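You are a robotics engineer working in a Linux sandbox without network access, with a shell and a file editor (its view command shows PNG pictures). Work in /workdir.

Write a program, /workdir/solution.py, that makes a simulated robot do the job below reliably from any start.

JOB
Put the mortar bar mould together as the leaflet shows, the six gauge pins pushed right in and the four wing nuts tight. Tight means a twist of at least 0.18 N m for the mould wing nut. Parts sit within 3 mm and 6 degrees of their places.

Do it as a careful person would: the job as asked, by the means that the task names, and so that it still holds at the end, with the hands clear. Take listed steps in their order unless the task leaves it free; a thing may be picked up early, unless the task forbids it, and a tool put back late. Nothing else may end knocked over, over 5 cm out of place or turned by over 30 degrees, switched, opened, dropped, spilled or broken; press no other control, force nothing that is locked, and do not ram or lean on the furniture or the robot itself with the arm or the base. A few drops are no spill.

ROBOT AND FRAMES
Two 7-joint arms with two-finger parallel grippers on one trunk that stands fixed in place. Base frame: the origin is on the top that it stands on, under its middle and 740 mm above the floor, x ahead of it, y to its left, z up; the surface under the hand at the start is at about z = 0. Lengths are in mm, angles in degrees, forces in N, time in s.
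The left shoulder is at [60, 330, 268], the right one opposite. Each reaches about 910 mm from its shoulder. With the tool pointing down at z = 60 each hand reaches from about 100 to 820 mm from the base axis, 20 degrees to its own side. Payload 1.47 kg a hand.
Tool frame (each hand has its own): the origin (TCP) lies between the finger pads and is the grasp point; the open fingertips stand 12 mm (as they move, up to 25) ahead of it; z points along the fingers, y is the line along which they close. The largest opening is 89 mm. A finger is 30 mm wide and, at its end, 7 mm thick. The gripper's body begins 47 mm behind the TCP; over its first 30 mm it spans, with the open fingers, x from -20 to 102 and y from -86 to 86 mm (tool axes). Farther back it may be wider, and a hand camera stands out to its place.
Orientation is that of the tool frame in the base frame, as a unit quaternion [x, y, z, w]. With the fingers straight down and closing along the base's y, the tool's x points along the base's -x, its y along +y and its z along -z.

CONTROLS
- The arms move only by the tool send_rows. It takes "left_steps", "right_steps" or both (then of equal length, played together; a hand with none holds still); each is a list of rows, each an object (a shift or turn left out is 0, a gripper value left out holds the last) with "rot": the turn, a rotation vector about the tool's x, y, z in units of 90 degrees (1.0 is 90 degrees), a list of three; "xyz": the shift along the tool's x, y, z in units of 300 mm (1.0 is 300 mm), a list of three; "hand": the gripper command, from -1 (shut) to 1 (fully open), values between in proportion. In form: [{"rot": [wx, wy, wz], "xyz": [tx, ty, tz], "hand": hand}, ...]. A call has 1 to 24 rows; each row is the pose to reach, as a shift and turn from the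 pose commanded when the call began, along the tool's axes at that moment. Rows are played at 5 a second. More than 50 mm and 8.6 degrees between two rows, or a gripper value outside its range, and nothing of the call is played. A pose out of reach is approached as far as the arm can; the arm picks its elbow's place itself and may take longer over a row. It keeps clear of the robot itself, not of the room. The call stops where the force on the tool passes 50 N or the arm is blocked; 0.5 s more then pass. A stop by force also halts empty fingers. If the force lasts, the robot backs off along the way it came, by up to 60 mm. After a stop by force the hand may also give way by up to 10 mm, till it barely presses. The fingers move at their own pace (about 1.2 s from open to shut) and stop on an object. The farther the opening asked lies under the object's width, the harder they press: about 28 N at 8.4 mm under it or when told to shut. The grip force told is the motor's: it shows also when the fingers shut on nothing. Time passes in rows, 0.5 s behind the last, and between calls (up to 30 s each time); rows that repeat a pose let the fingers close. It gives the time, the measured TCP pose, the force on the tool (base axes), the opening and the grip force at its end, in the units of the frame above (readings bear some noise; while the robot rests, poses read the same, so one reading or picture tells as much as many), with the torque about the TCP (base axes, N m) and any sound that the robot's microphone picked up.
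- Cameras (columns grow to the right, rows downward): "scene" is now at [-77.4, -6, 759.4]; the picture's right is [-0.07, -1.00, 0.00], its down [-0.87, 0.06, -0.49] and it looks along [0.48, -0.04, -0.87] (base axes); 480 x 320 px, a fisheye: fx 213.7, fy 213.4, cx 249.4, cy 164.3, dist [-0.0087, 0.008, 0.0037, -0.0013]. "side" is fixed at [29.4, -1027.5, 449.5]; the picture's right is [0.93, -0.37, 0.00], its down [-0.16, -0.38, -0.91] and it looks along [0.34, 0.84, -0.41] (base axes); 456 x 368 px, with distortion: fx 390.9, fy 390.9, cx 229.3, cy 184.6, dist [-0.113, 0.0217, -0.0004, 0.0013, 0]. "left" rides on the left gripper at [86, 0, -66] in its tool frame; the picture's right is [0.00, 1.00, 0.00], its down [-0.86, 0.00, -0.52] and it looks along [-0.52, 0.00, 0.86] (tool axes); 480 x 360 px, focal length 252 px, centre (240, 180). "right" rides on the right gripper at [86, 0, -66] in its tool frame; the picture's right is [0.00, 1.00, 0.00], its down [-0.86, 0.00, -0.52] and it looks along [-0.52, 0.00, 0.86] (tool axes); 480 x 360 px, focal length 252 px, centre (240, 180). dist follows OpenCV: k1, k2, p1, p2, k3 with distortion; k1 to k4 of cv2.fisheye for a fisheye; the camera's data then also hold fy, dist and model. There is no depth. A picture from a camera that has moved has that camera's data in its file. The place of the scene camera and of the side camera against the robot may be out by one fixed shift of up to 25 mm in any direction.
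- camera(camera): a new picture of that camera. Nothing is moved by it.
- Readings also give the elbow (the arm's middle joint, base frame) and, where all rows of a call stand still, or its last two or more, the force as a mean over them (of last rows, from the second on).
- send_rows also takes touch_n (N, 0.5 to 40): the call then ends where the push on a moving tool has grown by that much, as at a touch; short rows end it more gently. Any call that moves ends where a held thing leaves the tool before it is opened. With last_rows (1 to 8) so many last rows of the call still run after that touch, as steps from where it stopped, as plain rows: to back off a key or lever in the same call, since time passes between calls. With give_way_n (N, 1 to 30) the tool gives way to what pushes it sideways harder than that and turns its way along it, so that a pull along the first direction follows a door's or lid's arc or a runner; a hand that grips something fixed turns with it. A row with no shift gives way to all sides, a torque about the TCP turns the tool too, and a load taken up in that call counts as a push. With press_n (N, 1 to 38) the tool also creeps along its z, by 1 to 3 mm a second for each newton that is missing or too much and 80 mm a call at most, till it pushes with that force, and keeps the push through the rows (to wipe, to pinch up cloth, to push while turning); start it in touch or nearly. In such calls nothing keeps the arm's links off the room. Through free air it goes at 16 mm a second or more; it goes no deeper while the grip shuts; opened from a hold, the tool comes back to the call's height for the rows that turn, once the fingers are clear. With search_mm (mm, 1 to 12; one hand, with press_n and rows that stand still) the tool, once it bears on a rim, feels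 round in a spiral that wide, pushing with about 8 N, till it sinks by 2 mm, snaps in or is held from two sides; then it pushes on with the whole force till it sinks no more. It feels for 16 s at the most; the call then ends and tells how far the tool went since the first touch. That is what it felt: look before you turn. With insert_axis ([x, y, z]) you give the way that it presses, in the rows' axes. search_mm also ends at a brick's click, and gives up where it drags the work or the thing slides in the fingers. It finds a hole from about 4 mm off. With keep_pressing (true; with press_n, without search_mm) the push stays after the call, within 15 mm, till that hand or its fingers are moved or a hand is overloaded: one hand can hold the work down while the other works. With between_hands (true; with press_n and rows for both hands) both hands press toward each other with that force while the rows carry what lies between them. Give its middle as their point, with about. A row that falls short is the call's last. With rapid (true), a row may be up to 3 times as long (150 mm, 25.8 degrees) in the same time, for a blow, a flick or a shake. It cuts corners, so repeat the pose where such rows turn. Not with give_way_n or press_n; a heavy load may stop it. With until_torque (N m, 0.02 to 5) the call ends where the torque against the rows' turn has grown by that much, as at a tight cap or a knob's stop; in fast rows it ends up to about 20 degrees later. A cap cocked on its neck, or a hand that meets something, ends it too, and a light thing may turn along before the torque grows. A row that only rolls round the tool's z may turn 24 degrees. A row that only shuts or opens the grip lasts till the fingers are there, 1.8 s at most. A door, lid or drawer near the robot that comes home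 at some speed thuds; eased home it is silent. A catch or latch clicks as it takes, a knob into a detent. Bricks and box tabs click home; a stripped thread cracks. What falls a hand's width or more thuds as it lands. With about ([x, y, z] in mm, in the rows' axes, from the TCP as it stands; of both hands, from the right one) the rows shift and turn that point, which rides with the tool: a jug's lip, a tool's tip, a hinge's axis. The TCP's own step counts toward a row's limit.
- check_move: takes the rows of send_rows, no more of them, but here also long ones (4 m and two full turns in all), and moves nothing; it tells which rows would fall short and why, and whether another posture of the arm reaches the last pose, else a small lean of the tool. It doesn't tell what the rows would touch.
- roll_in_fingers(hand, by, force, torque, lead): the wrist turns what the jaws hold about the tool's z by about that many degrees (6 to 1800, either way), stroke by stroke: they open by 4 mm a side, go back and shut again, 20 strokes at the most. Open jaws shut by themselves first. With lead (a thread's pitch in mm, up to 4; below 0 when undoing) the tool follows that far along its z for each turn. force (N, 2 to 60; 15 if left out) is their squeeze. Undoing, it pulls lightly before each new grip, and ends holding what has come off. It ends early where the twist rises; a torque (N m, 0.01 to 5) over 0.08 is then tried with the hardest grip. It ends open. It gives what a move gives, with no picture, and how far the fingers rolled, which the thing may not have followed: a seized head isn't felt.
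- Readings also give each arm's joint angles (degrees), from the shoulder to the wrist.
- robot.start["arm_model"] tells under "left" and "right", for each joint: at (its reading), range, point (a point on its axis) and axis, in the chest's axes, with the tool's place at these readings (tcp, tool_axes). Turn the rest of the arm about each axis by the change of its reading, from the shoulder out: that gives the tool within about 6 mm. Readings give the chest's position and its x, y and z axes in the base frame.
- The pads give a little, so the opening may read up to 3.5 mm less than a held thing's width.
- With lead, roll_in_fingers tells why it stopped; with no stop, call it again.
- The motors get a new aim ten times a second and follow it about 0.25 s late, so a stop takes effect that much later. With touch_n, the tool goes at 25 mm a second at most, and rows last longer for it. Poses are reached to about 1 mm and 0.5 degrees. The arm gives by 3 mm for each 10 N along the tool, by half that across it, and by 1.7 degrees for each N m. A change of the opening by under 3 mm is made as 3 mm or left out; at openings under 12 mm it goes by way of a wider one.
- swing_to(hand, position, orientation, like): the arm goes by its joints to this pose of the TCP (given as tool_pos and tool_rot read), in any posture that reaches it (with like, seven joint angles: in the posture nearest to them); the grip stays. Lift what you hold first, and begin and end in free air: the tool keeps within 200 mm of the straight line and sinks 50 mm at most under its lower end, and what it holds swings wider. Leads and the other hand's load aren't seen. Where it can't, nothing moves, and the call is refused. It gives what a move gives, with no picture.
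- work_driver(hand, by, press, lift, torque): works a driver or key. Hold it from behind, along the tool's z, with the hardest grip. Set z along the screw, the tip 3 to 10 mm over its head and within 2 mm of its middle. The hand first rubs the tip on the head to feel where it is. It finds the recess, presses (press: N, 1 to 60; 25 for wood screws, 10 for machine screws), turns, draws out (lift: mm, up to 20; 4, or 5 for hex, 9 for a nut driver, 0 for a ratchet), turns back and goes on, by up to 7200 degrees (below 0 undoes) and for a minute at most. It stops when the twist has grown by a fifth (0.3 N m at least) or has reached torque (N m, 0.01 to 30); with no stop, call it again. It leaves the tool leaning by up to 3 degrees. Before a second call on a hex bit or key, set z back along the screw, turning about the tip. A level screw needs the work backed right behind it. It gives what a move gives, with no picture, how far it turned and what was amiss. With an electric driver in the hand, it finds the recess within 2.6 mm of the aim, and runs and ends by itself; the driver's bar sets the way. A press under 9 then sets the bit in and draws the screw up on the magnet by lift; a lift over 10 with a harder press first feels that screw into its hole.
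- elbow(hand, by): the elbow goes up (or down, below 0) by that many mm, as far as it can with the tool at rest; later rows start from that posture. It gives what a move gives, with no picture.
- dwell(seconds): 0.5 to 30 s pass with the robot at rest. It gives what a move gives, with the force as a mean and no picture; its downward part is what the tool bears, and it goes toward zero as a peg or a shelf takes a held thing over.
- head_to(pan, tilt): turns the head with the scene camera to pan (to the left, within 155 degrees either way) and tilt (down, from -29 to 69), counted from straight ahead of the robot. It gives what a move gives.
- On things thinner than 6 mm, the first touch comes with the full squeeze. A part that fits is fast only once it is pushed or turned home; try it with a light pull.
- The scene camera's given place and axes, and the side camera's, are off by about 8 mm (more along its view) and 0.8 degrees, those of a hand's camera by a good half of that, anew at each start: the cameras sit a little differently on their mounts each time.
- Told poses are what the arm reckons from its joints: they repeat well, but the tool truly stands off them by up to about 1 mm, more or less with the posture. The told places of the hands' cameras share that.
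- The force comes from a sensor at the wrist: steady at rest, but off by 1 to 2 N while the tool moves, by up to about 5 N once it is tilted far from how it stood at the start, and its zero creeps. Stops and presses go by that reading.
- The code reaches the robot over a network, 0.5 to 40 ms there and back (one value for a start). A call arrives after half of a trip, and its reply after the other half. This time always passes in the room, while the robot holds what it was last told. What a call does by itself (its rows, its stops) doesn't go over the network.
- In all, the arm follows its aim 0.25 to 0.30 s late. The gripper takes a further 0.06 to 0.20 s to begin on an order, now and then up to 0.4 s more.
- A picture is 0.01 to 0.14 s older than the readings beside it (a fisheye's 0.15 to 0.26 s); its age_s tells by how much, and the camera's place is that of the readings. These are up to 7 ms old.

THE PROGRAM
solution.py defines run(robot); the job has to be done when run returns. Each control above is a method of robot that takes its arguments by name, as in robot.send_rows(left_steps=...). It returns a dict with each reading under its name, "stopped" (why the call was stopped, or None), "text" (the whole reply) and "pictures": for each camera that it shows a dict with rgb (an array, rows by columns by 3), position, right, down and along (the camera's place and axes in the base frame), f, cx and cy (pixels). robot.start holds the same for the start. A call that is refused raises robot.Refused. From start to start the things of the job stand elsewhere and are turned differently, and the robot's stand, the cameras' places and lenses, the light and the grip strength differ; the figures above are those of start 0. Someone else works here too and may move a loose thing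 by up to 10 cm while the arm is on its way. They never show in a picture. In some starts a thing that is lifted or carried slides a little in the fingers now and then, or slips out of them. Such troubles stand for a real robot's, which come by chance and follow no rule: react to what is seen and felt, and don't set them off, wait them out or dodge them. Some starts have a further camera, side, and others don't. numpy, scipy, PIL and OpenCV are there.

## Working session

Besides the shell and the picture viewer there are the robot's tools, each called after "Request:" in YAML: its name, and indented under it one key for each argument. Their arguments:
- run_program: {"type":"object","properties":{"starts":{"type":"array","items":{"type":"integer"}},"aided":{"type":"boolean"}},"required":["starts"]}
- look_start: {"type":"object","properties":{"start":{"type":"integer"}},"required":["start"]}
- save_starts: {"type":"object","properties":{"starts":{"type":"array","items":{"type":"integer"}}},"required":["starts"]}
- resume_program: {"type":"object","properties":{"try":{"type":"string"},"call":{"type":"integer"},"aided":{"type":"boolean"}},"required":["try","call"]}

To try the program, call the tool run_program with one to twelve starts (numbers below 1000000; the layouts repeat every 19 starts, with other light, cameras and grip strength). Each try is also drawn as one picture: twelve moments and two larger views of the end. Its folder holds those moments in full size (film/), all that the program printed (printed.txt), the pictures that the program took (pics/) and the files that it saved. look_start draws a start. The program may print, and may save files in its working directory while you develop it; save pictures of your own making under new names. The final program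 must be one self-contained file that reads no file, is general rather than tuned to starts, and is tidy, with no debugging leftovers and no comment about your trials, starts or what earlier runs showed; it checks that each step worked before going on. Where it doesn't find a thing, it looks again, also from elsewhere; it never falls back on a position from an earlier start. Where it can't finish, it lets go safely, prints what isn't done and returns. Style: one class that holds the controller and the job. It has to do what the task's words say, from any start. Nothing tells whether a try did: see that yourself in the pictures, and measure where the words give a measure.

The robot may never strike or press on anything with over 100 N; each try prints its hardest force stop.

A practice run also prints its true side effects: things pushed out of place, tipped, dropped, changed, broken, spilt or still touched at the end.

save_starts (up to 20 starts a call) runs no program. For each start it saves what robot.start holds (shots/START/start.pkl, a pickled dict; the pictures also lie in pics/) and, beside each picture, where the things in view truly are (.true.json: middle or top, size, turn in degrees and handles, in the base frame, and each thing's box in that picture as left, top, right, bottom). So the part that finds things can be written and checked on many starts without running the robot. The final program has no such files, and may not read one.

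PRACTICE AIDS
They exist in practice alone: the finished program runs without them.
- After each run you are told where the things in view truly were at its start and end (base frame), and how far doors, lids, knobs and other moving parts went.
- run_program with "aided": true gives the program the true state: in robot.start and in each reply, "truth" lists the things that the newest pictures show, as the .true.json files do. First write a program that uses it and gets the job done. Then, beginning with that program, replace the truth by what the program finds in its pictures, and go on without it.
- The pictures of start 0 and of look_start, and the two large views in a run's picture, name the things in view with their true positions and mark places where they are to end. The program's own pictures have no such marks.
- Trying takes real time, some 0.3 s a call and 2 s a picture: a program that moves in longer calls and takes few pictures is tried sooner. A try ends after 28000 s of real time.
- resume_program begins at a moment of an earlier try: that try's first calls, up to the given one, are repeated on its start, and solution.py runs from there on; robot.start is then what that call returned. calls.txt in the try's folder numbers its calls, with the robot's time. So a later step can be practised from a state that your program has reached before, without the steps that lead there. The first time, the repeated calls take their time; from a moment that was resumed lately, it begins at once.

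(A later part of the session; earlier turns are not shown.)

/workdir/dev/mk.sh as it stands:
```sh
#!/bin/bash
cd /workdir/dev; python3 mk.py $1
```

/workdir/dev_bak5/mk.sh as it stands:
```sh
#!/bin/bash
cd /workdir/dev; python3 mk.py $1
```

```bash
cd /workdir/dev; ./mk.sh final; wc /workdir/solution.py; wc -l [a-i]_*.py; cat f_find.py
```

```text
  2777  17937 146070 /workdir/solution.py
    82 a_geom.py
    74 b_shape.py
    92 c_fit.py
   117 d_arm.py
   226 e_parts.py
   440 f_find.py
   154 g_holds.py
   526 h_main.py
   248 i_plan.py
   172 i_see.py
   239 i_work.py
   228 i_xfit.py
   170 i_yjob.py
  2768 total
# ---------------------------------------------------------------- finding things in pictures

def make_view(picture, correction=np.eye(4), offset=np.eye(4), set_back=np.eye(4)):
    axes = np.column_stack([picture['right'], picture['down'], picture['along']])
    told = offset @ frame(picture['position'], Rotation.from_matrix(axes).as_matrix()) @ set_back
    image = cv2.GaussianBlur(picture['rgb'].astype(np.float32), (0, 0), 0.6)
    logs = np.log(image + 8)
    return Bag(image=image, told=told, camera=told @ correction, tool=told @ inv(CAMERA_MOUNT),
               f=np.array([picture['f'], picture.get('fy', picture['f'])]), dist=picture.get('dist'),
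               centre=np.array([picture['cx'], picture['cy']]) - 0.5, free=np.ones(image.shape[:2], np.float32),
               warm=logs[..., 0] - logs[..., 2], green=logs[..., 1] - logs[..., 0], light=logs.mean(axis=2))


def cover(view, corners, mask=None, value=0.0):
    """Paint over the outline of a convex body, given by its corners."""
    local = carry(inv(view.camera), corners)
    front, behind = local[local[:, 2] >= 10], local[local[:, 2] < 10]
    cuts = [a + (b - a) * (a[2] - 10) / (a[2] - b[2]) for a in front for b in behind]
    if len(front):
        pixels = project(view, np.vstack([front] + cuts), np.eye(4))
        hull = cv2.convexHull(np.clip(pixels * 8, -3e5, 3e5).astype(np.int32))
        cv2.fillConvexPoly(view.free if mask is None else mask, hull, value, shift=3)


def cover_spheres(view, spheres):
    cube = box_corners((-1, 1, -1, 1, -1, 1))
    ball = np.vstack([cube * 0.62, np.eye(3) * 1.07, np.eye(3) * -1.07])
    for sphere in spheres:
        if carry(inv(view.camera), sphere[:3])[2] > 0.3 * sphere[3]:
            cover(view, sphere[:3] + ball * sphere[3])


def plane_grid(x_range, y_range, step, z=0.0):
    x, y = np.meshgrid(np.arange(*x_range, step), np.arange(*y_range, step), indexing='ij')
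    return np.dstack([x, y, np.full(x.shape, z)]).astype(float)


def read(view, channel, points):
    """A channel's values at places in the room, and whether the picture shows these places."""
    pixels = project(view, points)
    shown = sample(view.free, pixels, cv2.BORDER_CONSTANT) > 0.99
    return sample(channel, pixels), shown & (carry(inv(view.camera), points)[..., 2] > 10)


def edge_evidence(view, pixels, along, blur=1.0):
    """0 to 1: whether the picture has an edge of that direction at these pixels."""
    cache = vars(view).setdefault('tensors', {})
    if blur not in cache:
        gx, gy = (cv2.Scharr(view.image, cv2.CV_32F, i, 1 - i) / 32 for i in (1, 0))
        tensor = np.dstack([(gx * gx).mean(axis=2), (gx * gy).mean(axis=2), (gy * gy).mean(axis=2)])
        cache[blur] = cv2.GaussianBlur(tensor, (0, 0), blur)
    j = sample(cache[blur], pixels)
    u, v = along[..., 0], along[..., 1]
    across = np.sqrt(np.maximum(j[..., 0] * v * v - 2 * j[..., 1] * u * v + j[..., 2] * u * u, 0))
    lengthwise = np.sqrt(np.maximum(j[..., 0] * u * u + 2 * j[..., 1] * u * v + j[..., 2] * v * v, 0))
    strength = np.maximum(across - 1.3 * lengthwise - 0.5, 0)
    return strength / (strength + 3)


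def edge_scores(view, points, tangents, locals_, blur):
    """The edge evidence of the same samples under many frames, as seen from the camera."""
    turned = np.swapaxes(locals_[:, :3, :3], 1, 2)
    placed = points @ turned + locals_[:, None, :3, 3]
    pixels = project(view, placed, np.eye(4))
    along = unit(project(view, placed + tangents @ turned, np.eye(4)) - pixels)
    return edge_evidence(view, pixels, along, blur), pixels


def spot_base(view, around=None):
    """The green base, roughly: a frame that may be out by a quarter turn."""
    step = 4.0
    grid = plane_grid((-100, 900), (-700, 700), step, BASE_TOP)
    (green, shown), (light, _) = (read(view, channel, grid) for channel in (view.green, view.light))
    shown &= light > np.log(20)
    near = shown & (np.linalg.norm(grid - ((330, 0, 0) if around is None else around), axis=2) < 400)
    if near.sum() < 500:
        return None
    is_green = shown & (green > np.percentile(green[near], 25) + 0.2)
    is_green = ndimage.binary_opening(ndimage.binary_closing(is_green, iterations=4), iterations=6)
    labels, count = ndimage.label(is_green)
    patches = [grid[labels == i + 1] for i in range(count)]
    patches = [p for p in patches if 0.3 < len(p) * step ** 2 / (204 * 216) < 1.4]
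    if not patches:
        return None
    origin = np.zeros(3) if around is None else around
    patch = max(patches, key=lambda p: min(len(p) * step ** 2, 43000) - 20 * np.linalg.norm(p.mean(axis=0) - origin))
    (x, y), _, yaw = cv2.minAreaRect(patch[:, :2].astype(np.float32))
    return flat(x, y, yaw)


def leaflet_match(views, poses):
    """How well the leaflet's light sheet and dark figures show at each of the poses (-1 to 1)."""
    up, side = np.meshgrid(np.arange(8, 300, 14.0), np.arange(-203, 210, 14.0), indexing='ij')
    dark = (np.abs(side + 128) < 50) & (np.abs(up - 62) < 52)
    for y, x, wide, high in ((24, 62, 75, 46), (150, 185, 50, 28), (48, 188, 30, 18), (-55, 190, 38, 24)):
        dark |= np.abs(side - y) / wide + np.abs(up - x) / high < 1
    places = carry_all(poses @ LEAFLET_FACE, np.column_stack([up.ravel(), side.ravel(), np.zeros(up.size)]))
    total = 0
    for view in views:
        blur = 6 * view.f[0] / np.linalg.norm(places.mean(axis=(0, 1)) - view.camera[:3, 3])
        value, shown = read(view, cv2.GaussianBlur(np.exp(view.light), (0, 0), blur), places)
        count = np.maximum(shown.sum(axis=1, keepdims=True), 1)
        a, b = ((c - (c * shown).sum(axis=1, keepdims=True) / count) * shown for c in (value, -1.0 * dark.ravel()))
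        total += (a * b).sum(1) / np.sqrt(((a * a).sum(1) + 1) * ((b * b).sum(1) + 15))
    return total / len(views)


def settle_leaflet(views, pose):
    for size in (16, 12, 8, 4, 2):
        poses = np.array([pose @ flat(size * i, size * j, size * k / 4)
                          for i, j, k in itertools.product((-1, 0, 1), repeat=3)])
        match = leaflet_match(views, poses)
        pose = poses[match.argmax()]
    return Bag(pose=pose, match=float(match.max()))


def spot_leaflet(views, base):
    """The leaflet's foot, with x pointing away from its reader; it stands somewhere behind the base."""
    leads = []
    for yaw in np.arange(-120, 121, 7.5):
        poses = np.array([flat(*base[:2, 3], yaw) @ shift(x, y)
                          for x in range(130, 440, 24) for y in range(-240, 241, 24)])
        match = leaflet_match(views[-1:], poses)
        leads.append((match.max(), poses[match.argmax()]))
    leads.sort(key=lambda lead: -lead[0])
    return max((settle_leaflet(views, pose) for _, pose in leads[:5]), key=lambda found: found.match)


def guess_camera(views):
    """The hand camera's shift on its mount, roughly, from the fingers' outline at several openings."""
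    offsets = np.array(list(itertools.product(np.arange(-18, 19, 1.5), np.arange(-18, 19, 1.5), range(-18, 22, 3))))
    locals_ = np.repeat(inv(CAMERA_MOUNT)[None], len(offsets), axis=0)
    locals_[:, :3, 3] -= offsets
    total = 0
    for view in views:
        body = finger_shape(view.width)
        evidence, pixels = edge_scores(view, body.points[::3], body.tangents[::3], locals_, 1.8)
        pads = [(x, s * (view.width / 2 + 3), fingertip(view.width) - z) for s in (1, -1)
                for x, z in ((15, 5), (15, 15), (0, 4), (-11, 5), (-11, 20))]
        light = sample(view.light, project(view, carry_all(locals_, pads), np.eye(4)))
        total += evidence.mean(axis=1) - 0.3 * light.mean(axis=1)
    return shift(*offsets[total.argmax()])


def fit_level(view, body, pose, pivot, blockers, spread, reaches, lean=np.eye(4)):
    """Fit a thing that rests on something level: shift, turn, a little height, and maybe a roll about its own z."""
    blockers = [planes @ view.camera for planes in blockers]

    def place(x):
        return shift(*pivot) @ flat(*x[:4]) @ shift(*-pivot) @ pose

    result = fit(lambda x: [(view, body, inv(view.camera) @ place(x) @ lean @ turn(z=sum(x[4:])), blockers, False)],
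                 spread, reaches)
    result.pose, result.lean = place(result.x), lean @ turn(z=sum(result.x[4:]))
    return result


def fit_flat(view, kind, pose, blockers, spread, reaches, leans=(*NUT_ROLLS, NUT_NOD)):
    """The pose found is a level one; a lying nut may lean from it till one wing or both touch the bench."""
    leans, spread = (leans, spread + (3,)) if is_lying(kind, pose) else ([np.eye(4)], spread)
    fits = [fit_level(view, SHAPES[kind], pose, middle(kind, pose), blockers, spread, reaches, lean) for lean in leans]
    result = max(fits, key=lambda found: found.score)
    result.kind = kind
    return result


def bar_merit(view, kind, pose, blockers, least_ends=2):
    """0 to 1: how well a bar's ends, its other edges and its colour show where they should."""
    local = inv(view.camera) @ pose
    edges = seen_edges(view, SHAPES[kind], local, [planes @ view.camera for planes in blockers])
    found, contrast = find_edges(view, edges, 2)
    good = (np.abs(found) < 0.9) * np.clip((contrast - 1.5) / 4, 0, 1)
    length = HALF[kind][0]
    x, z = edges.points[:, 0], edges.points[:, 2]
    ends = [good[at_end].mean() for at_end in (x > length - 0.5, x < 0.5 - length) if at_end.sum() >= 3]
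    line = carry(pose, [(v, -1.5 * (kind == 'plate'), BAR_HEIGHT) for v in np.linspace(-0.8, 0.8, 17) * length])
    warm, shown = read(view, view.warm, line)
    if shown.mean() < 0.5 or len(ends) < least_ends or (z > 39).sum() < 40:
        return 0.0
    grey = np.mean(np.clip((view.bench_warm - warm[shown]) / 0.15, 0, 1))
    return float(grey * (good.mean() + min(ends, default=good.mean())) / 2)


def groove_side(view, pose):
    """Above 0 if a plate's grooves are on its +y side, below 0 if on the other."""
    contrast = []
    for side in (1, -1):
        grooves = [(x + d, side * 4.7, BAR_HEIGHT) for x in GROOVES for d in (-2.5, 2.5)]
        lands = [(x + 4.2 * d, side * 4.7, BAR_HEIGHT) for x in GROOVES for d in (-2.5, 2.5)]
        (a, shown), (b, also) = (read(view, view.image, carry(pose, p)) for p in (grooves, lands))
        both = shown & also
        contrast.append(np.linalg.norm((a - b)[both].mean(axis=0)) if both.any() else 0.0)
    return (contrast[0] - contrast[1]) / (sum(contrast) + 6)


def straight_edges(view):
    """The straight edges in a picture, each as a pair of pixels."""
    grey = np.clip(np.exp(view.light) - 8 + 60 * (view.warm - view.bench_warm), 0, 255)
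    detector = cv2.createLineSegmentDetector(cv2.LSD_REFINE_STD, 0.8, 0.6, 1.2)
    channels = (grey, view.image[..., 2], np.clip(150 + 300 * (view.warm - view.bench_warm), 0, 255))
    segments = [detector.detect(c.astype(np.uint8))[0] for c in channels]
    return np.vstack([np.zeros((0, 1, 4))] + [s for s in segments if s is not None]).reshape(-1, 2, 2)


def find_bars(view, blockers, around=None):
    """Upright walls and end plates: every long straight edge is tried as a bar's top edge."""
    segments = straight_edges(view)
    segments = segments[sample(view.open, segments.mean(axis=1)) > 0.5]
    guesses = []
    for a, b in on_plane(view, segments, BAR_HEIGHT):
        span = np.linalg.norm(b - a)
        if not 30 < span < 230 or (around is not None and np.linalg.norm((a + b)[:2] / 2 - around[:2]) > 230):
            continue
        line = flat(*(a + b)[:2] / 2, np.degrees(np.arctan2(b[1] - a[1], b[0] - a[0])))
        for (kind, (length, half)), side in itertools.product(HALF.items(), (1, -1)):
            slack = max(length - span / 2, 0) + 6
            poses = np.array([line @ shift(x, side * half) for x in np.arange(-slack, slack, 3.0)])
            guesses.append((kind,) + rate_bars(view, kind, poses))
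    tried, bars = [], []
    for kind, merit, pose in sorted(guesses, key=lambda g: -g[1])[:60]:
        if merit < 0.2 or any(k == kind and gap(p, pose) < 5 for k, p in tried) or len(tried) > 20:
            continue
        tried.append((kind, pose))
        bar = fit_flat(view, kind, pose, blockers, spread=(4, 4, 3, 0.3), reaches=(3, 2, 1.5))
        if kind == 'plate':
            pose = bar.pose @ turn(z=180 * (groove_side(view, bar.pose) < 0))
            bar = fit_flat(view, kind, pose, blockers, spread=(2, 2, 1, 0.3), reaches=(2, 1.5))
        bar.merit, bar.whole, bar.odd = bar_merit(view, kind, bar.pose, blockers), 1.0, False
        bars.append(bar)
    kept = []
    for bar in sorted(bars, key=lambda b: -b.merit):
        overlaps = any(np.all(np.abs(carry(inv(k.pose), bar.pose[:3, 3])[:2]) < (120, 30)) for k in kept)
        if bar.merit > 0.4 and not overlaps:
            kept.append(bar)
    return kept


def rate_bars(view, kind, poses):
    """The best of some guesses at a bar, by the edges and the greyness of its top and by its foot."""
    length, half = HALF[kind]
    xs = np.linspace(-0.95, 0.95, 12) * length
    near = np.sign(carry(inv(poses[0]), view.camera[:3, 3])[1]) * half
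    sides = [(x, y, z) for y, z in ((half, BAR_HEIGHT), (-half, BAR_HEIGHT), (near, 0)) for x in xs]
    ends = [(s * length, y * half, BAR_HEIGHT) for s in (1, -1) for y in (-0.4, 0, 0.4)]
    tangents = np.array([(1, 0, 0)] * len(sides) + [(0, 1, 0)] * len(ends), float)
    evidence, _ = edge_scores(view, np.array(sides + ends), tangents, inv(view.camera) @ poses, 1.0)
    top = np.array([(x, -0.2 * half, BAR_HEIGHT) for x in xs]) @ np.swapaxes(poses[:, :3, :3], 1, 2)
    pixels = project(view, top + poses[:, None, :3, 3])
    grey = np.clip((view.bench_warm - sample(view.warm, pixels)) / 0.15, 0, 1)
    grey *= sample(view.open, pixels, cv2.BORDER_CONSTANT)
    merit = grey.mean(axis=1) * (0.65 * evidence[:, :len(sides)].mean(1) + 0.35 * evidence[:, len(sides):].mean(1))
    return float(merit.max()), poses[merit.argmax()]


def lines_in_space(views, spot, solids):
    """Straight edges near a spot that the pictures agree on and that lie on none of the solids, the best first."""
    heights, lines = plane_grid((3, 112), (3, 112), 3.0).reshape(-1, 3)[:, :2, None], []
    for view in views:
        for segment in straight_edges(view):
            a, b = on_plane(view, segment, 30)
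            if np.linalg.norm(b - a) < 35 or np.linalg.norm((a + b - 2 * spot)[:2]) > 520:
                continue
            points = np.linspace(*np.swapaxes(on_plane(view, segment, heights), 0, 1), 10)
            pixels = [(other, project(other, points)) for other in views if other is not view]
            merit = sum(edge_evidence(other, p, unit(p[-1] - p[0])).mean(axis=0) for other, p in pixels)
            line = points[:, merit.argmax()]
            span = np.linalg.norm(line[-1] - line[0])
            if span < 215 and np.median(clearance(line[:, None], np.zeros(1), solids)) > 3:
                lines.append(Bag(points=line, span=span, merit=merit.max() * min(span, 150) ** 0.5))
    return sorted(lines, key=lambda line: -line.merit)


def bars_along(views, kind, line, solids):
    """The best guesses, with their merits, at a square and at a leaning bar that has a long edge on a line."""
    length, half = HALF[kind]
    ahead, slack = unit(line.points[-1] - line.points[0]), max(length - line.span / 2, 0) + 6
    aside, body = unit(np.cross(UP, ahead)), load_spheres(kind, np.eye(4))
    edge = frame(line.points.mean(axis=0), np.column_stack([ahead, aside, np.cross(ahead, aside)]))
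    guesses = [[(0.0, edge)], [(0.0, edge)]]
    for roll, side in itertools.product(range(0, 360, 10), (1, -1)):
        pose = edge @ turn(x=roll) @ shift(0, side * half, -BAR_HEIGHT)
        poses = np.array([pose @ shift(x) for x in np.arange(-slack, slack, 3.0)])
        poses = poses[clearance(carry_all(poses, body[:, :3]), body[:, 3], solids) > -5.5]
        merit = np.zeros(len(poses))
        for view in views if len(poses) else ():
            edges = seen_edges(view, OUTLINES[kind], inv(view.camera) @ pose, own=True)
            evidence = edge_scores(view, edges.points, edges.tangents, inv(view.camera) @ poses, 1.2)[0]
            merit += evidence.sum(axis=1) / (evidence.shape[1] + 5)
        guesses[roll % 90 > 0] += zip(merit, poses)
    return [max(group, key=lambda guess: guess[0]) for group in guesses]


def fit_bar(views, kind, pose, blockers, square):
    """Fit a bar to several pictures; its sides are faint, so one that is held square to the level gets the doubt."""
    pivot = shift(z=BAR_HEIGHT / 2)

    def place(x):
        return pose @ pivot @ nudge(x) @ inv(pivot)

    screens = [[planes @ view.camera for planes in blockers] for view in views]
    result = fit(lambda x: [(view, CLOSE_SHAPES[kind], inv(view.camera) @ place(x), solids, False)
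                            for view, solids in zip(views, screens)],
                 (4, 3, 3, 0.02 if square else 6, 2, 2), (5, 4, 3, 2, 1.5, 1.5))
    result.pose, result.evidence = place(result.x), result.evidence + 30 * len(views) * square
    return result


def find_stray(views, kind, spot, solids, guesses):
    """The likeliest fit of a bar that has fallen near a spot, among the solids of all that is known there."""
    tried, leads, ground = [], [], solids + [BENCH_TOP]
    for line in lines_in_space(views, spot, ground):
        ends = np.sort(line.points[[0, -1]], axis=0)
        if len(tried) < 14 and all(np.abs(ends - other).max() > 5 for other in tried):
            tried.append(ends)
            leads.append(bars_along(views, kind, line, ground))
    square, leaning = ([pose for _, pose in sorted((lead[k] for lead in leads), key=lambda guess: -guess[0])[:5]]
                       for k in (0, 1))
    trials = [(pose, True) for pose in guesses + square] + [(pose, False) for pose in square + leaning]
    fits = [fit_bar(views, kind, pose @ turn(z=spin), solids, level) for pose, level in trials
            for spin in (0, 180)[:1 + (kind == 'plate')]]
    body = load_spheres(kind, np.eye(4))
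    fits = [found for found in fits if -4.5 < clearance(carry(found.pose, body[:, :3]), body[:, 3], ground) < 5]
    return max(fits, key=lambda found: found.evidence, default=None)


def silhouette(view, pieces, pose, corner, size, zoom):
    canvas = np.zeros((size[1] * zoom, size[0] * zoom), np.uint8)
    for piece in pieces:
        pixels = (project(view, carry(pose, piece)) - corner + 0.5) * zoom - 0.5
        cv2.fillConvexPoly(canvas, cv2.convexHull((pixels * 16).astype(np.int32)), 255, shift=4)
    return cv2.resize(canvas, tuple(size), interpolation=cv2.INTER_AREA) / 255.0


def brass_map(view):
    """0 to 1: much warmer than the bench, or glaring pale yellow next to such a spot."""
    brass = np.clip((view.warm - view.bench_warm - 0.14) / 0.24, 0, 1)
    around = cv2.medianBlur(np.clip(view.light * 45, 0, 255).astype(np.uint8), 41) / 45
    around = np.maximum(around, view.bench_light - 0.1)
    glare = np.clip((view.light - around - 0.07) / 0.08, 0, 1) * np.clip((view.warm / view.bench_warm - 0.5) * 3, 0, 1)
    return np.maximum(brass, glare * ndimage.binary_dilation(brass > 0.5, iterations=7))


def shows_brass(view, kind, pose):
    """Whether a pin or nut on the mould has the colour of brass for a good part, where it doesn't glare."""
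    drawn = silhouette(view, SHAPES[kind].brass, pose, (0, 0), view.free.shape[::-1], 1) * view.free > 0.5
    drawn &= view.light < np.log(210)
    return drawn.sum() > 10 and np.mean(view.warm[drawn] > 0.5) > 0.2


def brass_match(view, kind, pose, brass, corner):
    """How well a pin or nut at pose explains a patch of the brass map, and the shift (px) that would help."""
    size, body = brass.shape[::-1], SHAPES[kind]
    window = np.s_[corner[1]:corner[1] + size[1], corner[0]:corner[0] + size[0]]
    drawn = silhouette(view, body.brass, pose, corner, size, 3) * view.floor[window]
    merit = np.minimum(drawn, brass).sum() / max(np.maximum(drawn, brass).sum(), 1)
    if kind == 'pin':
        shaft = carry(pose, [(x, y, 0.5) for x in (8, 12, 16, 20) for y in (-1, 1)])
        warm, shown = read(view, view.warm, shaft)
        shown &= ~hidden(shaft, view.camera[:3, 3], placed_solids(body, pose)[:1])
        grey = np.clip((view.bench_warm - warm[shown]) / 0.15, 0, 1)
        merit += 0.3 * (grey.sum() + 0.5) / (len(grey) + 1) - 0.17
    if drawn.sum() < 3:
        return 0.0, np.zeros(2)
    return merit, (np.array(ndimage.center_of_mass(brass)) - ndimage.center_of_mass(drawn))[::-1]


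BRASS_RESTS = [('pin', shift(x=8) @ PIN_LYING, 360, np.eye(4)), ('nut', np.eye(4), 180, np.eye(4))]
BRASS_RESTS += [('nut', NUT_LYING, 360, lean) for lean in (np.eye(4), turn(z=-13), turn(z=13), NUT_NOD)]


def match_brass(view, blob, rests, blockers):
    """The pin or nut, in one of the ways it may rest on the bench, that best explains a blob."""
    patch, corner, options = blob.patch, blob.corner, []
    for kind, rest, yaws, lean in rests:
        rated, body = [], load_spheres(kind, lean)
        for yaw in range(0, yaws, 15):
            pose = flat(*blob.spot[:2], yaw) @ rest
            aside = brass_match(view, kind, pose @ lean, patch, corner)[1]
            pose = shift(*(on_plane(view, blob.pixel + aside, blob.spot[2]) - blob.spot)) @ pose
            merit = brass_match(view, kind, pose @ lean, patch, corner)[0]
            merit -= 0.3 * (clearance(carry(pose, body[:, :3]), body[:, 3], blockers) < -5)
            rated.append(Bag(kind=kind, pose=pose, lean=lean, merit=merit))
        options += sorted(rated, key=lambda option: -option.merit)[:2]
    lead, things = max(option.merit for option in options), []
    for option in [option for option in options if option.merit > lead - 0.12]:
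        thing = fit_flat(view, option.kind, option.pose, blockers, (2, 2, 10, 0.3), (2.5, 2, 1.5), [option.lean])
        thing.merit = brass_match(view, thing.kind, thing.pose @ thing.lean, patch, corner)[0]
        thing.merit += 0.2 * (thing.score - 0.7)
        things.append(thing)
    return max(things, key=lambda thing: thing.merit)


def find_blobs(view, around=None):
    """Patches of brass colour that don't belong to the mould, each with the level it seems to rest on."""
    brass = brass_map(view) * view.plain
    labels, _ = ndimage.label(ndimage.binary_dilation(brass > 0.5, iterations=2))
    blobs = []
    for i, box in enumerate(ndimage.find_objects(labels)):
        own = brass[box] * (labels[box] == i + 1)
        pixels = np.argwhere(own > 0.5)[:, ::-1] + (box[1].start, box[0].start)
        pixel = np.array(ndimage.center_of_mass(own))[::-1] + (box[1].start, box[0].start)
        floor = next((z for z, share in ((MOULD_TOP, 0.3), (BASE_TOP, 0.5))
                      if sample(view.tops[z], pixels).mean() > share), 0.0)
        spot = on_plane(view, pixel, floor + 8)
        scale = view.f[0] / carry(inv(view.camera), spot)[2]
        area = own.sum() / scale ** 2
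        if not 45 < area < 1200 or scale < 0.4 or (around is not None and np.linalg.norm((spot - around)[:2]) > 150):
            continue
        corner = np.maximum(pixel - 34 * scale, 0).astype(int)
        window = np.s_[corner[1]:int(pixel[1] + 34 * scale), corner[0]:int(pixel[0] + 34 * scale)]
        own = labels[window] == i + 1
        patch = np.maximum(brass[window] * own, ndimage.binary_fill_holes(own & (brass[window] > 0.5)) * 0.9)
        inside = min(box[0].start, box[1].start, brass.shape[0] - box[0].stop, brass.shape[1] - box[1].stop) > 0
        framed, whole = (inside and np.all(mask[window][ndimage.binary_dilation(own)] > 0.5)
                         for mask in (view.free, view.floor))
        blobs.append(Bag(pixel=pixel, patch=patch, corner=corner, spot=spot, floor=floor, area=area, whole=whole,
                         clear=framed and scale > 0.55, points=on_plane(view, pixels, floor + 8)))
    return blobs


def heap(kind, blob):
    """A small part that lies in some odd way or place: nothing is known of it but its outline."""
    return Bag(kind=kind, pose=flat(*blob.spot[:2], 0, blob.floor) @ RESTS[kind], odd=True, merit=0.5, whole=1, score=0)


def find_brass(view, blockers, around=None, fallen=None):
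    """Pins and nuts on the bench; if one of a kind has fallen, whatever else is of brass may be that one."""
    things = []
    for blob in find_blobs(view, around):
        if not blob.floor and 70 < blob.area < 900:
            rests = BRASS_RESTS + [('nut', NUT_UPTURNED, 180, np.eye(4))] * (fallen == 'nut')
            thing = match_brass(view, blob, rests, blockers)
            thing.whole, thing.odd = 1.0 if blob.whole else 0.7 * (thing.kind == fallen), thing.pose[2, 2] < -0.5
            if thing.merit > 0.4 and (thing.score > 0.5 or blob.whole) and (thing.whole or not fallen):
                things.append(thing)
                continue
        if fallen and blob.clear:
            things.append(heap(fallen, blob))
    return things
```

```bash
cd /workdir/dev; cat i_see.py i_yjob.py
```

```text
    # ------------------------------------------------------------ seeing the mould and the load

    def fit_mould(self, view, pose, reaches=(6, 4, 3, 2, 1.5)):
        """Fit the base near a pose, with its walls, and its end plates with their play on the studs."""
        level = shift(z=-pose[2, 3]) @ pose
        start = inv(view.camera) @ level
        things = [(SHAPES[part.kind], inv(view.camera) @ part.pose) for part in self.loose]
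        things += [(SHAPES['pin'], start @ PLACES['pin'][i]) for i in self.fitted['pin']]
        others = [planes for thing in things for planes in placed_solids(*thing)]
        others += [prism_solid(ngon(19, 8), 0, 28, start @ PLACES['nut'][i]) for i in self.fitted['nut']]

        def plates(x):
            return [place @ flat(*x[4 + 3 * i:7 + 3 * i]) for i, place in enumerate(PLACES['plate'])]

        def layout(x):
            base = start @ flat(*x[:4])
            bodies = [(SHAPES['base'], base)] + [(SHAPES['plate'], base @ plates(x)[i]) for i in self.fitted['plate']]
            bodies += [(WALL_TOP, base @ wall_place(plates(x), i)) for i in self.fitted['wall']]
            solids = [placed_solids(*body) for body in bodies]
            return [(view, *body, others + sum(solids[1:k] + solids[k + 1:], []), False)
                    for k, body in enumerate(bodies)]

        result = fit(layout, (4, 4, 2, 0.4) + (0.3, 0.3, 0.15) * 2, reaches)
        result.base, result.plates = level @ flat(*result.x[:4]), plates(result.x)
        return result

    def sight_mould(self, view, needed=True):
        """Bring the mould's place up to date; the job goes back to planning if it has been moved."""
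        result = self.fit_mould(view, self.base)
        if result.score > 0.56:
            self.base, self.plates = result.base, result.plates
        elif needed:
            self.base_lost = True
            raise RuntimeError('the base is not where it was')
        return result.score > 0.56

    def guess_mould(self, view):
        """The likeliest places of the mould within a hand's width or so of where it was."""
        bodies = [(SHAPES['base'], np.eye(4))] + [(SHAPES['plate'], PLACES['plate'][i]) for i in self.fitted['plate']]
        body = joined(bodies + [(WALL_TOP, PLACES['wall'][i]) for i in self.fitted['wall']])
        slides, leads = plane_grid((-120, 121), (-120, 121), 5.0).reshape(-1, 3), []
        for yaw in range(-30, 31, 3):
            pose = self.base @ turn(z=yaw)
            edges = seen_edges(view, body, inv(view.camera) @ pose, own=True)
            poses = np.repeat(pose[None], len(slides), axis=0)
            poses[:, :3, 3] += slides
            merit = edge_scores(view, edges.points[::3], edges.tangents[::3], inv(view.camera) @ poses, 2.5)[0].mean(1)
            leads.append((merit.max(), poses[merit.argmax()]))
        return [pose for _, pose in sorted(leads, key=lambda lead: -lead[0])[:4]]

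    def find_mould(self):
        """Look for the base all round the place where it was."""
        view = self.look_at(self.base[:3, 3], (340, 400), (12, 28), lambda pose: self.dice.uniform(0, 2))
        found = max((self.fit_mould(view, pose) for pose in [self.base] + self.guess_mould(view)),
                    key=lambda result: result.evidence)
        # An edge is easily taken for the next one beside it.
        slips = [(0, 0), (12, 0), (-12, 0), (0, 10), (0, -10), (0, 50), (0, -50)]
        found = max((self.fit_mould(view, found.base @ shift(*slip)) for slip in slips),
                    key=lambda result: result.evidence)
        if found.score < 0.6:
            raise RuntimeError('the base is not to be seen')
        self.base, self.plates, self.base_lost = found.base, found.plates, False
        self.take_stock(view)

    def sight_stray(self):
        """Look at the stray bar from three sides, and tell its pose."""
        stray, views, sure = self.stray, [], np.linalg.norm(self.stray.spot - self.base[:3, 3]) > 200
        spot = stray.spot + (*self.dice.normal(size=2) * 40 * stray.looks, 0)

        def liking(pose):
            apart = [gap(pose @ CAMERA_MOUNT, view.camera) for view in views]
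            return self.dice.uniform(0, 1) + sum(5 * max(0.0, 1 - distance / 260) for distance in apart)

        for last in (False, False, True):
            views.append(self.look_at(spot, (280, 340), (22, 36, 50), liking))
            sure |= self.sight_mould(views[-1], needed=last and not sure)
            self.mask_bench(views[-1])
        guesses = stray.guesses + [self.seat(stray.kind, i) for i in self.vacant(stray.kind)]
        found = find_stray(views, stray.kind, spot, self.mould(('plate', None)) + self.clutter(), guesses)
        if found is None or found.score < 0.58 or found.count < 200:
            self.stray, stray.looks = stray if stray.looks < 2 else None, stray.looks + 1
            raise RuntimeError(f'the {stray.kind} is not to be seen where it should lie')
        return max((found.pose @ flip for flip in FLIPS), key=lambda pose: pose[2, 2])

    def sight_nut(self, view, i):
        """The pose of the nut on a stud, if it shows there."""
        fits = [fit_flat(view, 'nut', self.seat('nut', i) @ flat(0, 0, yaw, height), (), (0.6, 0.6, 8, 2), (3, 2, 1.5))
                for yaw in range(0, 180, 15) for height in (0.5, THREAD_START - 0.5)]
        best = max(fits, key=lambda found: found.score)
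        return best.pose if best.score > 0.45 and shows_brass(view, 'nut', best.pose) else None

    def sight_studs(self, view):
        """A nut that falls above a stud may land on it."""
        if self.spills and not self.vacant('pin'):
            self.fitted['nut'] |= {i for i in self.vacant('nut') if self.sight_nut(view, i) is not None}

    def sight_pin(self, view, i):
        """How far a pin stands out from its seat; endlessly far if it doesn't show there."""
        seat, plate = self.seat('pin', i), self.base @ self.plates[i // 3]
        blockers = placed_solids(SHAPES['plate'], inv(view.camera) @ plate)
        fits = []
        for out, roll in itertools.product((0, 4, 8, 12), (0, 30)):
            pose = seat @ shift(x=-out) @ turn(x=roll)
            found = fit(lambda x: [(view, SHAPES['pin'], inv(view.camera) @ pose @ nudge(x), blockers, False)],
                        (3, 0.5, 0.3, 10, 2, 2), (3, 2, 1.5))
            fits.append(Bag(score=found.score - 0.004 * out, out=out - found.x[0], pose=pose @ nudge(found.x)))
        best = max(fits, key=lambda found: found.score)
        return best.out if best.score > 0.4 and shows_brass(view, 'pin', best.pose) else np.inf

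    def strike_off(self, kind, i):
        self.fitted[kind].discard(i)
        if kind == 'nut':
            self.tight.discard(i)
        self.lose(kind, self.seat(kind, i))
        raise RuntimeError(f'a {kind} is missing from the mould')

    def screens(self, view):
        """What may hide parts of the load from the camera: the fingers and the end plates."""
        solids = [box_solid(box, view.tool) for box in finger_boxes(view.width)]
        solids += [box_solid((-100, 100, -6, 2, 0, 38), self.base @ self.plates[i]) for i in self.fitted['plate']]
        return [planes @ view.camera for planes in solids]

    def fit_load(self, view, grip, spread, lean=np.eye(4)):
        """Fit the load between the fingers; it can slide on the pads and swivel about them."""
        mount, body = inv(view.camera) @ view.tool, CLOSE_SHAPES[self.load.kind]
        screens, pivot = self.screens(view), shift(self.load.pad[0], 0, self.load.pad[1])

        def moved(x):
            return pivot @ nudge(x[:6]) @ inv(pivot) @ grip

        result = fit(lambda x: [(view, body, mount @ moved(x) @ lean @ turn(z=sum(x[6:])), screens, True)],
                     spread, (7, 5, 3, 2, 1.5))
        result.grip = moved(result.x)
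        return result

    def guess_load(self, view):
        """The likeliest grips among many that have slid and swivelled."""
        load, mount = self.load, inv(view.camera) @ view.tool
        body, pivot = CLOSE_SHAPES[load.kind], shift(load.pad[0], 0, load.pad[1])
        screens = self.screens(view)
        slides = plane_grid((-14, 14.1), (-10, 14.1), 1.0).reshape(-1, 3)[:, [0, 2, 1]]
        leads = []
        for pitch in np.arange(-15, 15.1, 1.0):
            grip = pivot @ turn(y=pitch) @ inv(pivot) @ load.grip
            edges = seen_edges(view, body, mount @ grip, screens, True)
            grips = np.repeat(grip[None], len(slides), axis=0)
            grips[:, :3, 3] += slides
            evidence, _ = edge_scores(view, edges.points[::2], edges.tangents[::2], mount @ grips, 1.5)
            merit = evidence.sum(axis=1) / np.sqrt(evidence.shape[1] + 10)
            leads.append((merit.max(), grips[merit.argmax()]))
        return [grip for _, grip in sorted(leads, key=lambda lead: -lead[0])[:5]]

    def sight_load(self, view, fresh=False):
        """Find how the load sits between the fingers, and note if it had better be taken anew."""
        load, play = self.load, np.array(PLAY[self.load.kind])
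        leans, spread = (NUT_ROLLS, np.append(play, 3)) if load.stance == 'lying nut' else ([np.eye(4)], play)
        seen = max((self.fit_load(view, load.grip, spread, lean) for lean in leans), key=lambda result: result.score)
        if load.kind not in HALF:
            # One camera can't tell which way a small part has slid, only that it has.
            load.astray |= bool(seen.score < 0.45 or abs(seen.x[0]) > 1.3 or abs(seen.x[4]) > 4)
            load.grip = load.grip if load.astray else seen.grip
            return seen
        kept = self.fit_load(view, load.grip, play * ((1, 1, 1, 1, 0.2, 1) if fresh else (0.02, 1, 0.02, 1, 0.02, 1)))
        if load.final and max(kept.score, seen.score) < 0.7:
            others = [self.fit_load(view, grip, play) for grip in self.guess_load(view)]
            seen = max(others + [seen], key=lambda result: result.evidence)
        best = seen if seen.evidence > kept.evidence + 0.06 * kept.count else kept
        if best.score > 0.45 and (fresh or best is seen):
            load.grip = best.grip
        load.astray |= bool(best.score < 0.45 or swing_angle(load.grip, load.taken) > 9)
        return best

    # ------------------------------------------------------------ the job

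    def recover(self):
        """After a mishap, get the hand straight up into free air."""
        for _ in range(3):
            spheres = self.bulk(self.reading('width'), self.load)
            floor = max(TRAVEL_FLOOR, self.stray.top if self.stray else 0)
            rise = floor + 15 - (carry(self.tool(), spheres[:, :3])[:, 2] - spheres[:, 3]).min()
            if self.load is None and rise > 0:
                self.jaws(min(self.reading('width') + 12, WIDE))
            if rise <= 0 or not self.glide(shift(z=rise + 1) @ self.aim, step=5, touch_n=20):
                return
            if self.load:
                self.lose(self.load.kind, self.tool())
                self.let_go()

    def persist(self, step, *arguments, tries=4):
        """Repeat a step till it tells that it is done, getting clear and looking again after each mishap."""
        upset = False
        for _ in range(tries):
            try:
                if upset:
                    self.recover()
                if self.base_lost:
                    self.find_mould()
                upset = False
                if step(*arguments) is not False:
                    return
            except (RuntimeError, ValueError, LookupError, cv2.error, self.robot.Refused) as mishap:
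                self.note(mishap)
                upset = True
        raise RuntimeError(f'{step.__name__} did not succeed')

    @staticmethod
    def note(mishap):
        print('Trying again:', mishap)

    def ready_hand(self, hand):
        self.use(hand)
        self.calibrate()

    def hunt(self, kind):
        """Look all over for a part; a small one may also lie so close to another that the two look like one."""
        self.loose, self.hunts = [part for part in self.loose if part.kind != kind], self.hunts + 1
        if self.hunts > 12:
            raise RuntimeError(f'a {kind} is nowhere to be seen')
        self.search(lambda: any(part.kind == kind for part in self.loose))
        self.spills = self.spills or [self.base[:3, 3]]
        small = [part for part in self.loose if part.kind not in HALF]
        if any(part.kind == kind for part in self.loose):
            return
        if kind in HALF:
            spots = self.spills + [self.base[:3, 3]] + [tool[:3, 3] for tool in self.vain[-2:]]
            self.stray = stray_bar(kind, spots[-self.hunts % len(spots)] + self.dice.normal(size=3) * 12 * self.hunts)
        elif kind == 'pin' and small:
            self.retrieve(min(small, key=lambda part: np.linalg.norm(part.spot - self.spills[0])))

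    def coax(self, kind):
        """Go after a part that can't be picked up in the usual ways, or isn't known to be anywhere."""
        awkward = [part for part in self.loose if part.kind == kind]
        if not awkward:
            self.hunt(kind)
        elif kind in HALF:
            part = awkward[self.dice.integers(len(awkward))]
            self.loose = [other for other in self.loose if other is not part]
            self.stray = stray_bar(kind, part.spot, part.pose, True)
        else:
            self.retrieve(awkward[self.dice.integers(len(awkward))])

    def fit_next(self, kind):
        """One go at bringing another part of a kind to its seat."""
        if self.load is None:
            if self.leads:
                self.search(lambda: all(self.missing(other) <= 0 for other in COUNT), limit=4)
            pick = self.plan(kind)
            if pick is None:
                self.coax(kind)
                return False
            if pick.slide is not None:
                self.drag(pick)
                return False
            self.pick_up(pick)
        return self.deliver()

    def press_home(self, i):
        holds = [option for option in HOLDS['pin'] if option.final]
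        chains = [[approach('pin', self.seat('pin', i), option.grip)] for option in holds]
        rated = {hand: self.rate_holds(hand, holds, chains, self.mould(('pin', i)) + self.clutter()) for hand in HANDS}
        hand = min(HANDS, key=lambda hand: rated[hand][0].min())
        k = rated[hand][0].argmin()
        if not np.isfinite(rated[hand][0][k, 0]):
            raise RuntimeError('no room to push the pin')
        self.use(hand)
        self.jaws(0)
        self.travel(rated[hand][1][k, 0], chains[k][0][0])
        self.sight_mould(self.look())
        for pose in approach('pin', self.seat('pin', i), holds[k].grip)[1:3]:
            self.move(pose, step=10, touch_n=8)
        self.push_pin(self.seat('pin', i), holds[k].grip)

    def inspect_pins(self, side):
        """Look at the pins of one end plate, from more places if one seems amiss, and push in one that stands out."""
        plate, outs = self.base @ PLACES['plate'][side], {i: [] for i in range(3 * side, 3 * side + 3)}
        for aside in (0, -55, 55):
            view = self.look_at(carry(plate, (aside, -6, 20)), (200, 250), (12, 28), lambda pose: abs(
                carry(inv(plate), (pose @ CAMERA_MOUNT)[:3, 3])[1] + 30) / 20 + 2 * abs(pose[:3, 0] @ plate[:3, 0]))
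            self.sight_mould(view)
            outs = {i: seen + [self.sight_pin(view, i)] for i, seen in outs.items()}
            outs = {i: seen for i, seen in outs.items() if sum(out < 1.5 for out in seen) <= sum(np.isfinite(seen)) / 2}
            if not outs:
                self.inspected.add(side)
                return True
        i = min(outs)
        if not np.isfinite(outs[i]).any():
            self.strike_off('pin', i)
        self.press_home(i)
        return False

    def next_step(self):
        """The first thing on the leaflet that is still to do."""
        if self.stray:
            return self.rescue,
        for kind in COUNT:
            if self.load and self.load.kind != kind and len(self.fitted[kind]) < COUNT[kind]:
                return self.set_aside,
            if kind not in self.roomy and self.load is None:
                return self.make_room, kind
            if len(self.fitted[kind]) < COUNT[kind]:
                return self.fit_next, kind
            if kind == 'pin' and len(self.inspected) < 2:
                return self.inspect_pins, min({0, 1} - self.inspected)
        slack = [i for i in (0, 3, 1, 2) if i not in self.tight]
        return (self.tighten, slack[0]) if slack else None

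    def advance(self):
        step, *arguments = self.next_step()
        return step(*arguments)

    def withdraw(self):
        """Set down what is still held, and raise the hand."""
        for step in (self.recover, self.set_aside, self.park):
            try:
                if self.load or step != self.set_aside:
                    self.persist(step, tries=3)
            except RuntimeError as mishap:
                print(mishap)

    def survey(self):
        self.persist(self.get_bearings)
        for hand in HANDS[::-1]:
            self.persist(self.ready_hand, hand)
        self.persist(self.read_leaflet)
        self.persist(self.search, lambda: all(self.missing(kind) <= 0 for kind in COUNT))

    def work(self):
        try:
            self.survey()
            for _ in range(60):
                if self.next_step() is None:
                    break
                self.persist(self.advance, tries=40)
        except RuntimeError as mishap:
            print('Giving up:', mishap)
        self.withdraw()
        undone = [f'{COUNT[kind] - len(places)} x {kind} not fitted' for kind, places in self.fitted.items()
                  if len(places) < COUNT[kind]]
        undone += ['pins not checked'] * (len(self.inspected) < 2)
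        undone += [f'{4 - len(self.tight)} x nut not tight'] * (len(self.tight) < 4)
        print('Not done: ' + ', '.join(undone) if undone else 'The mould is assembled and its nuts are tight.')
```

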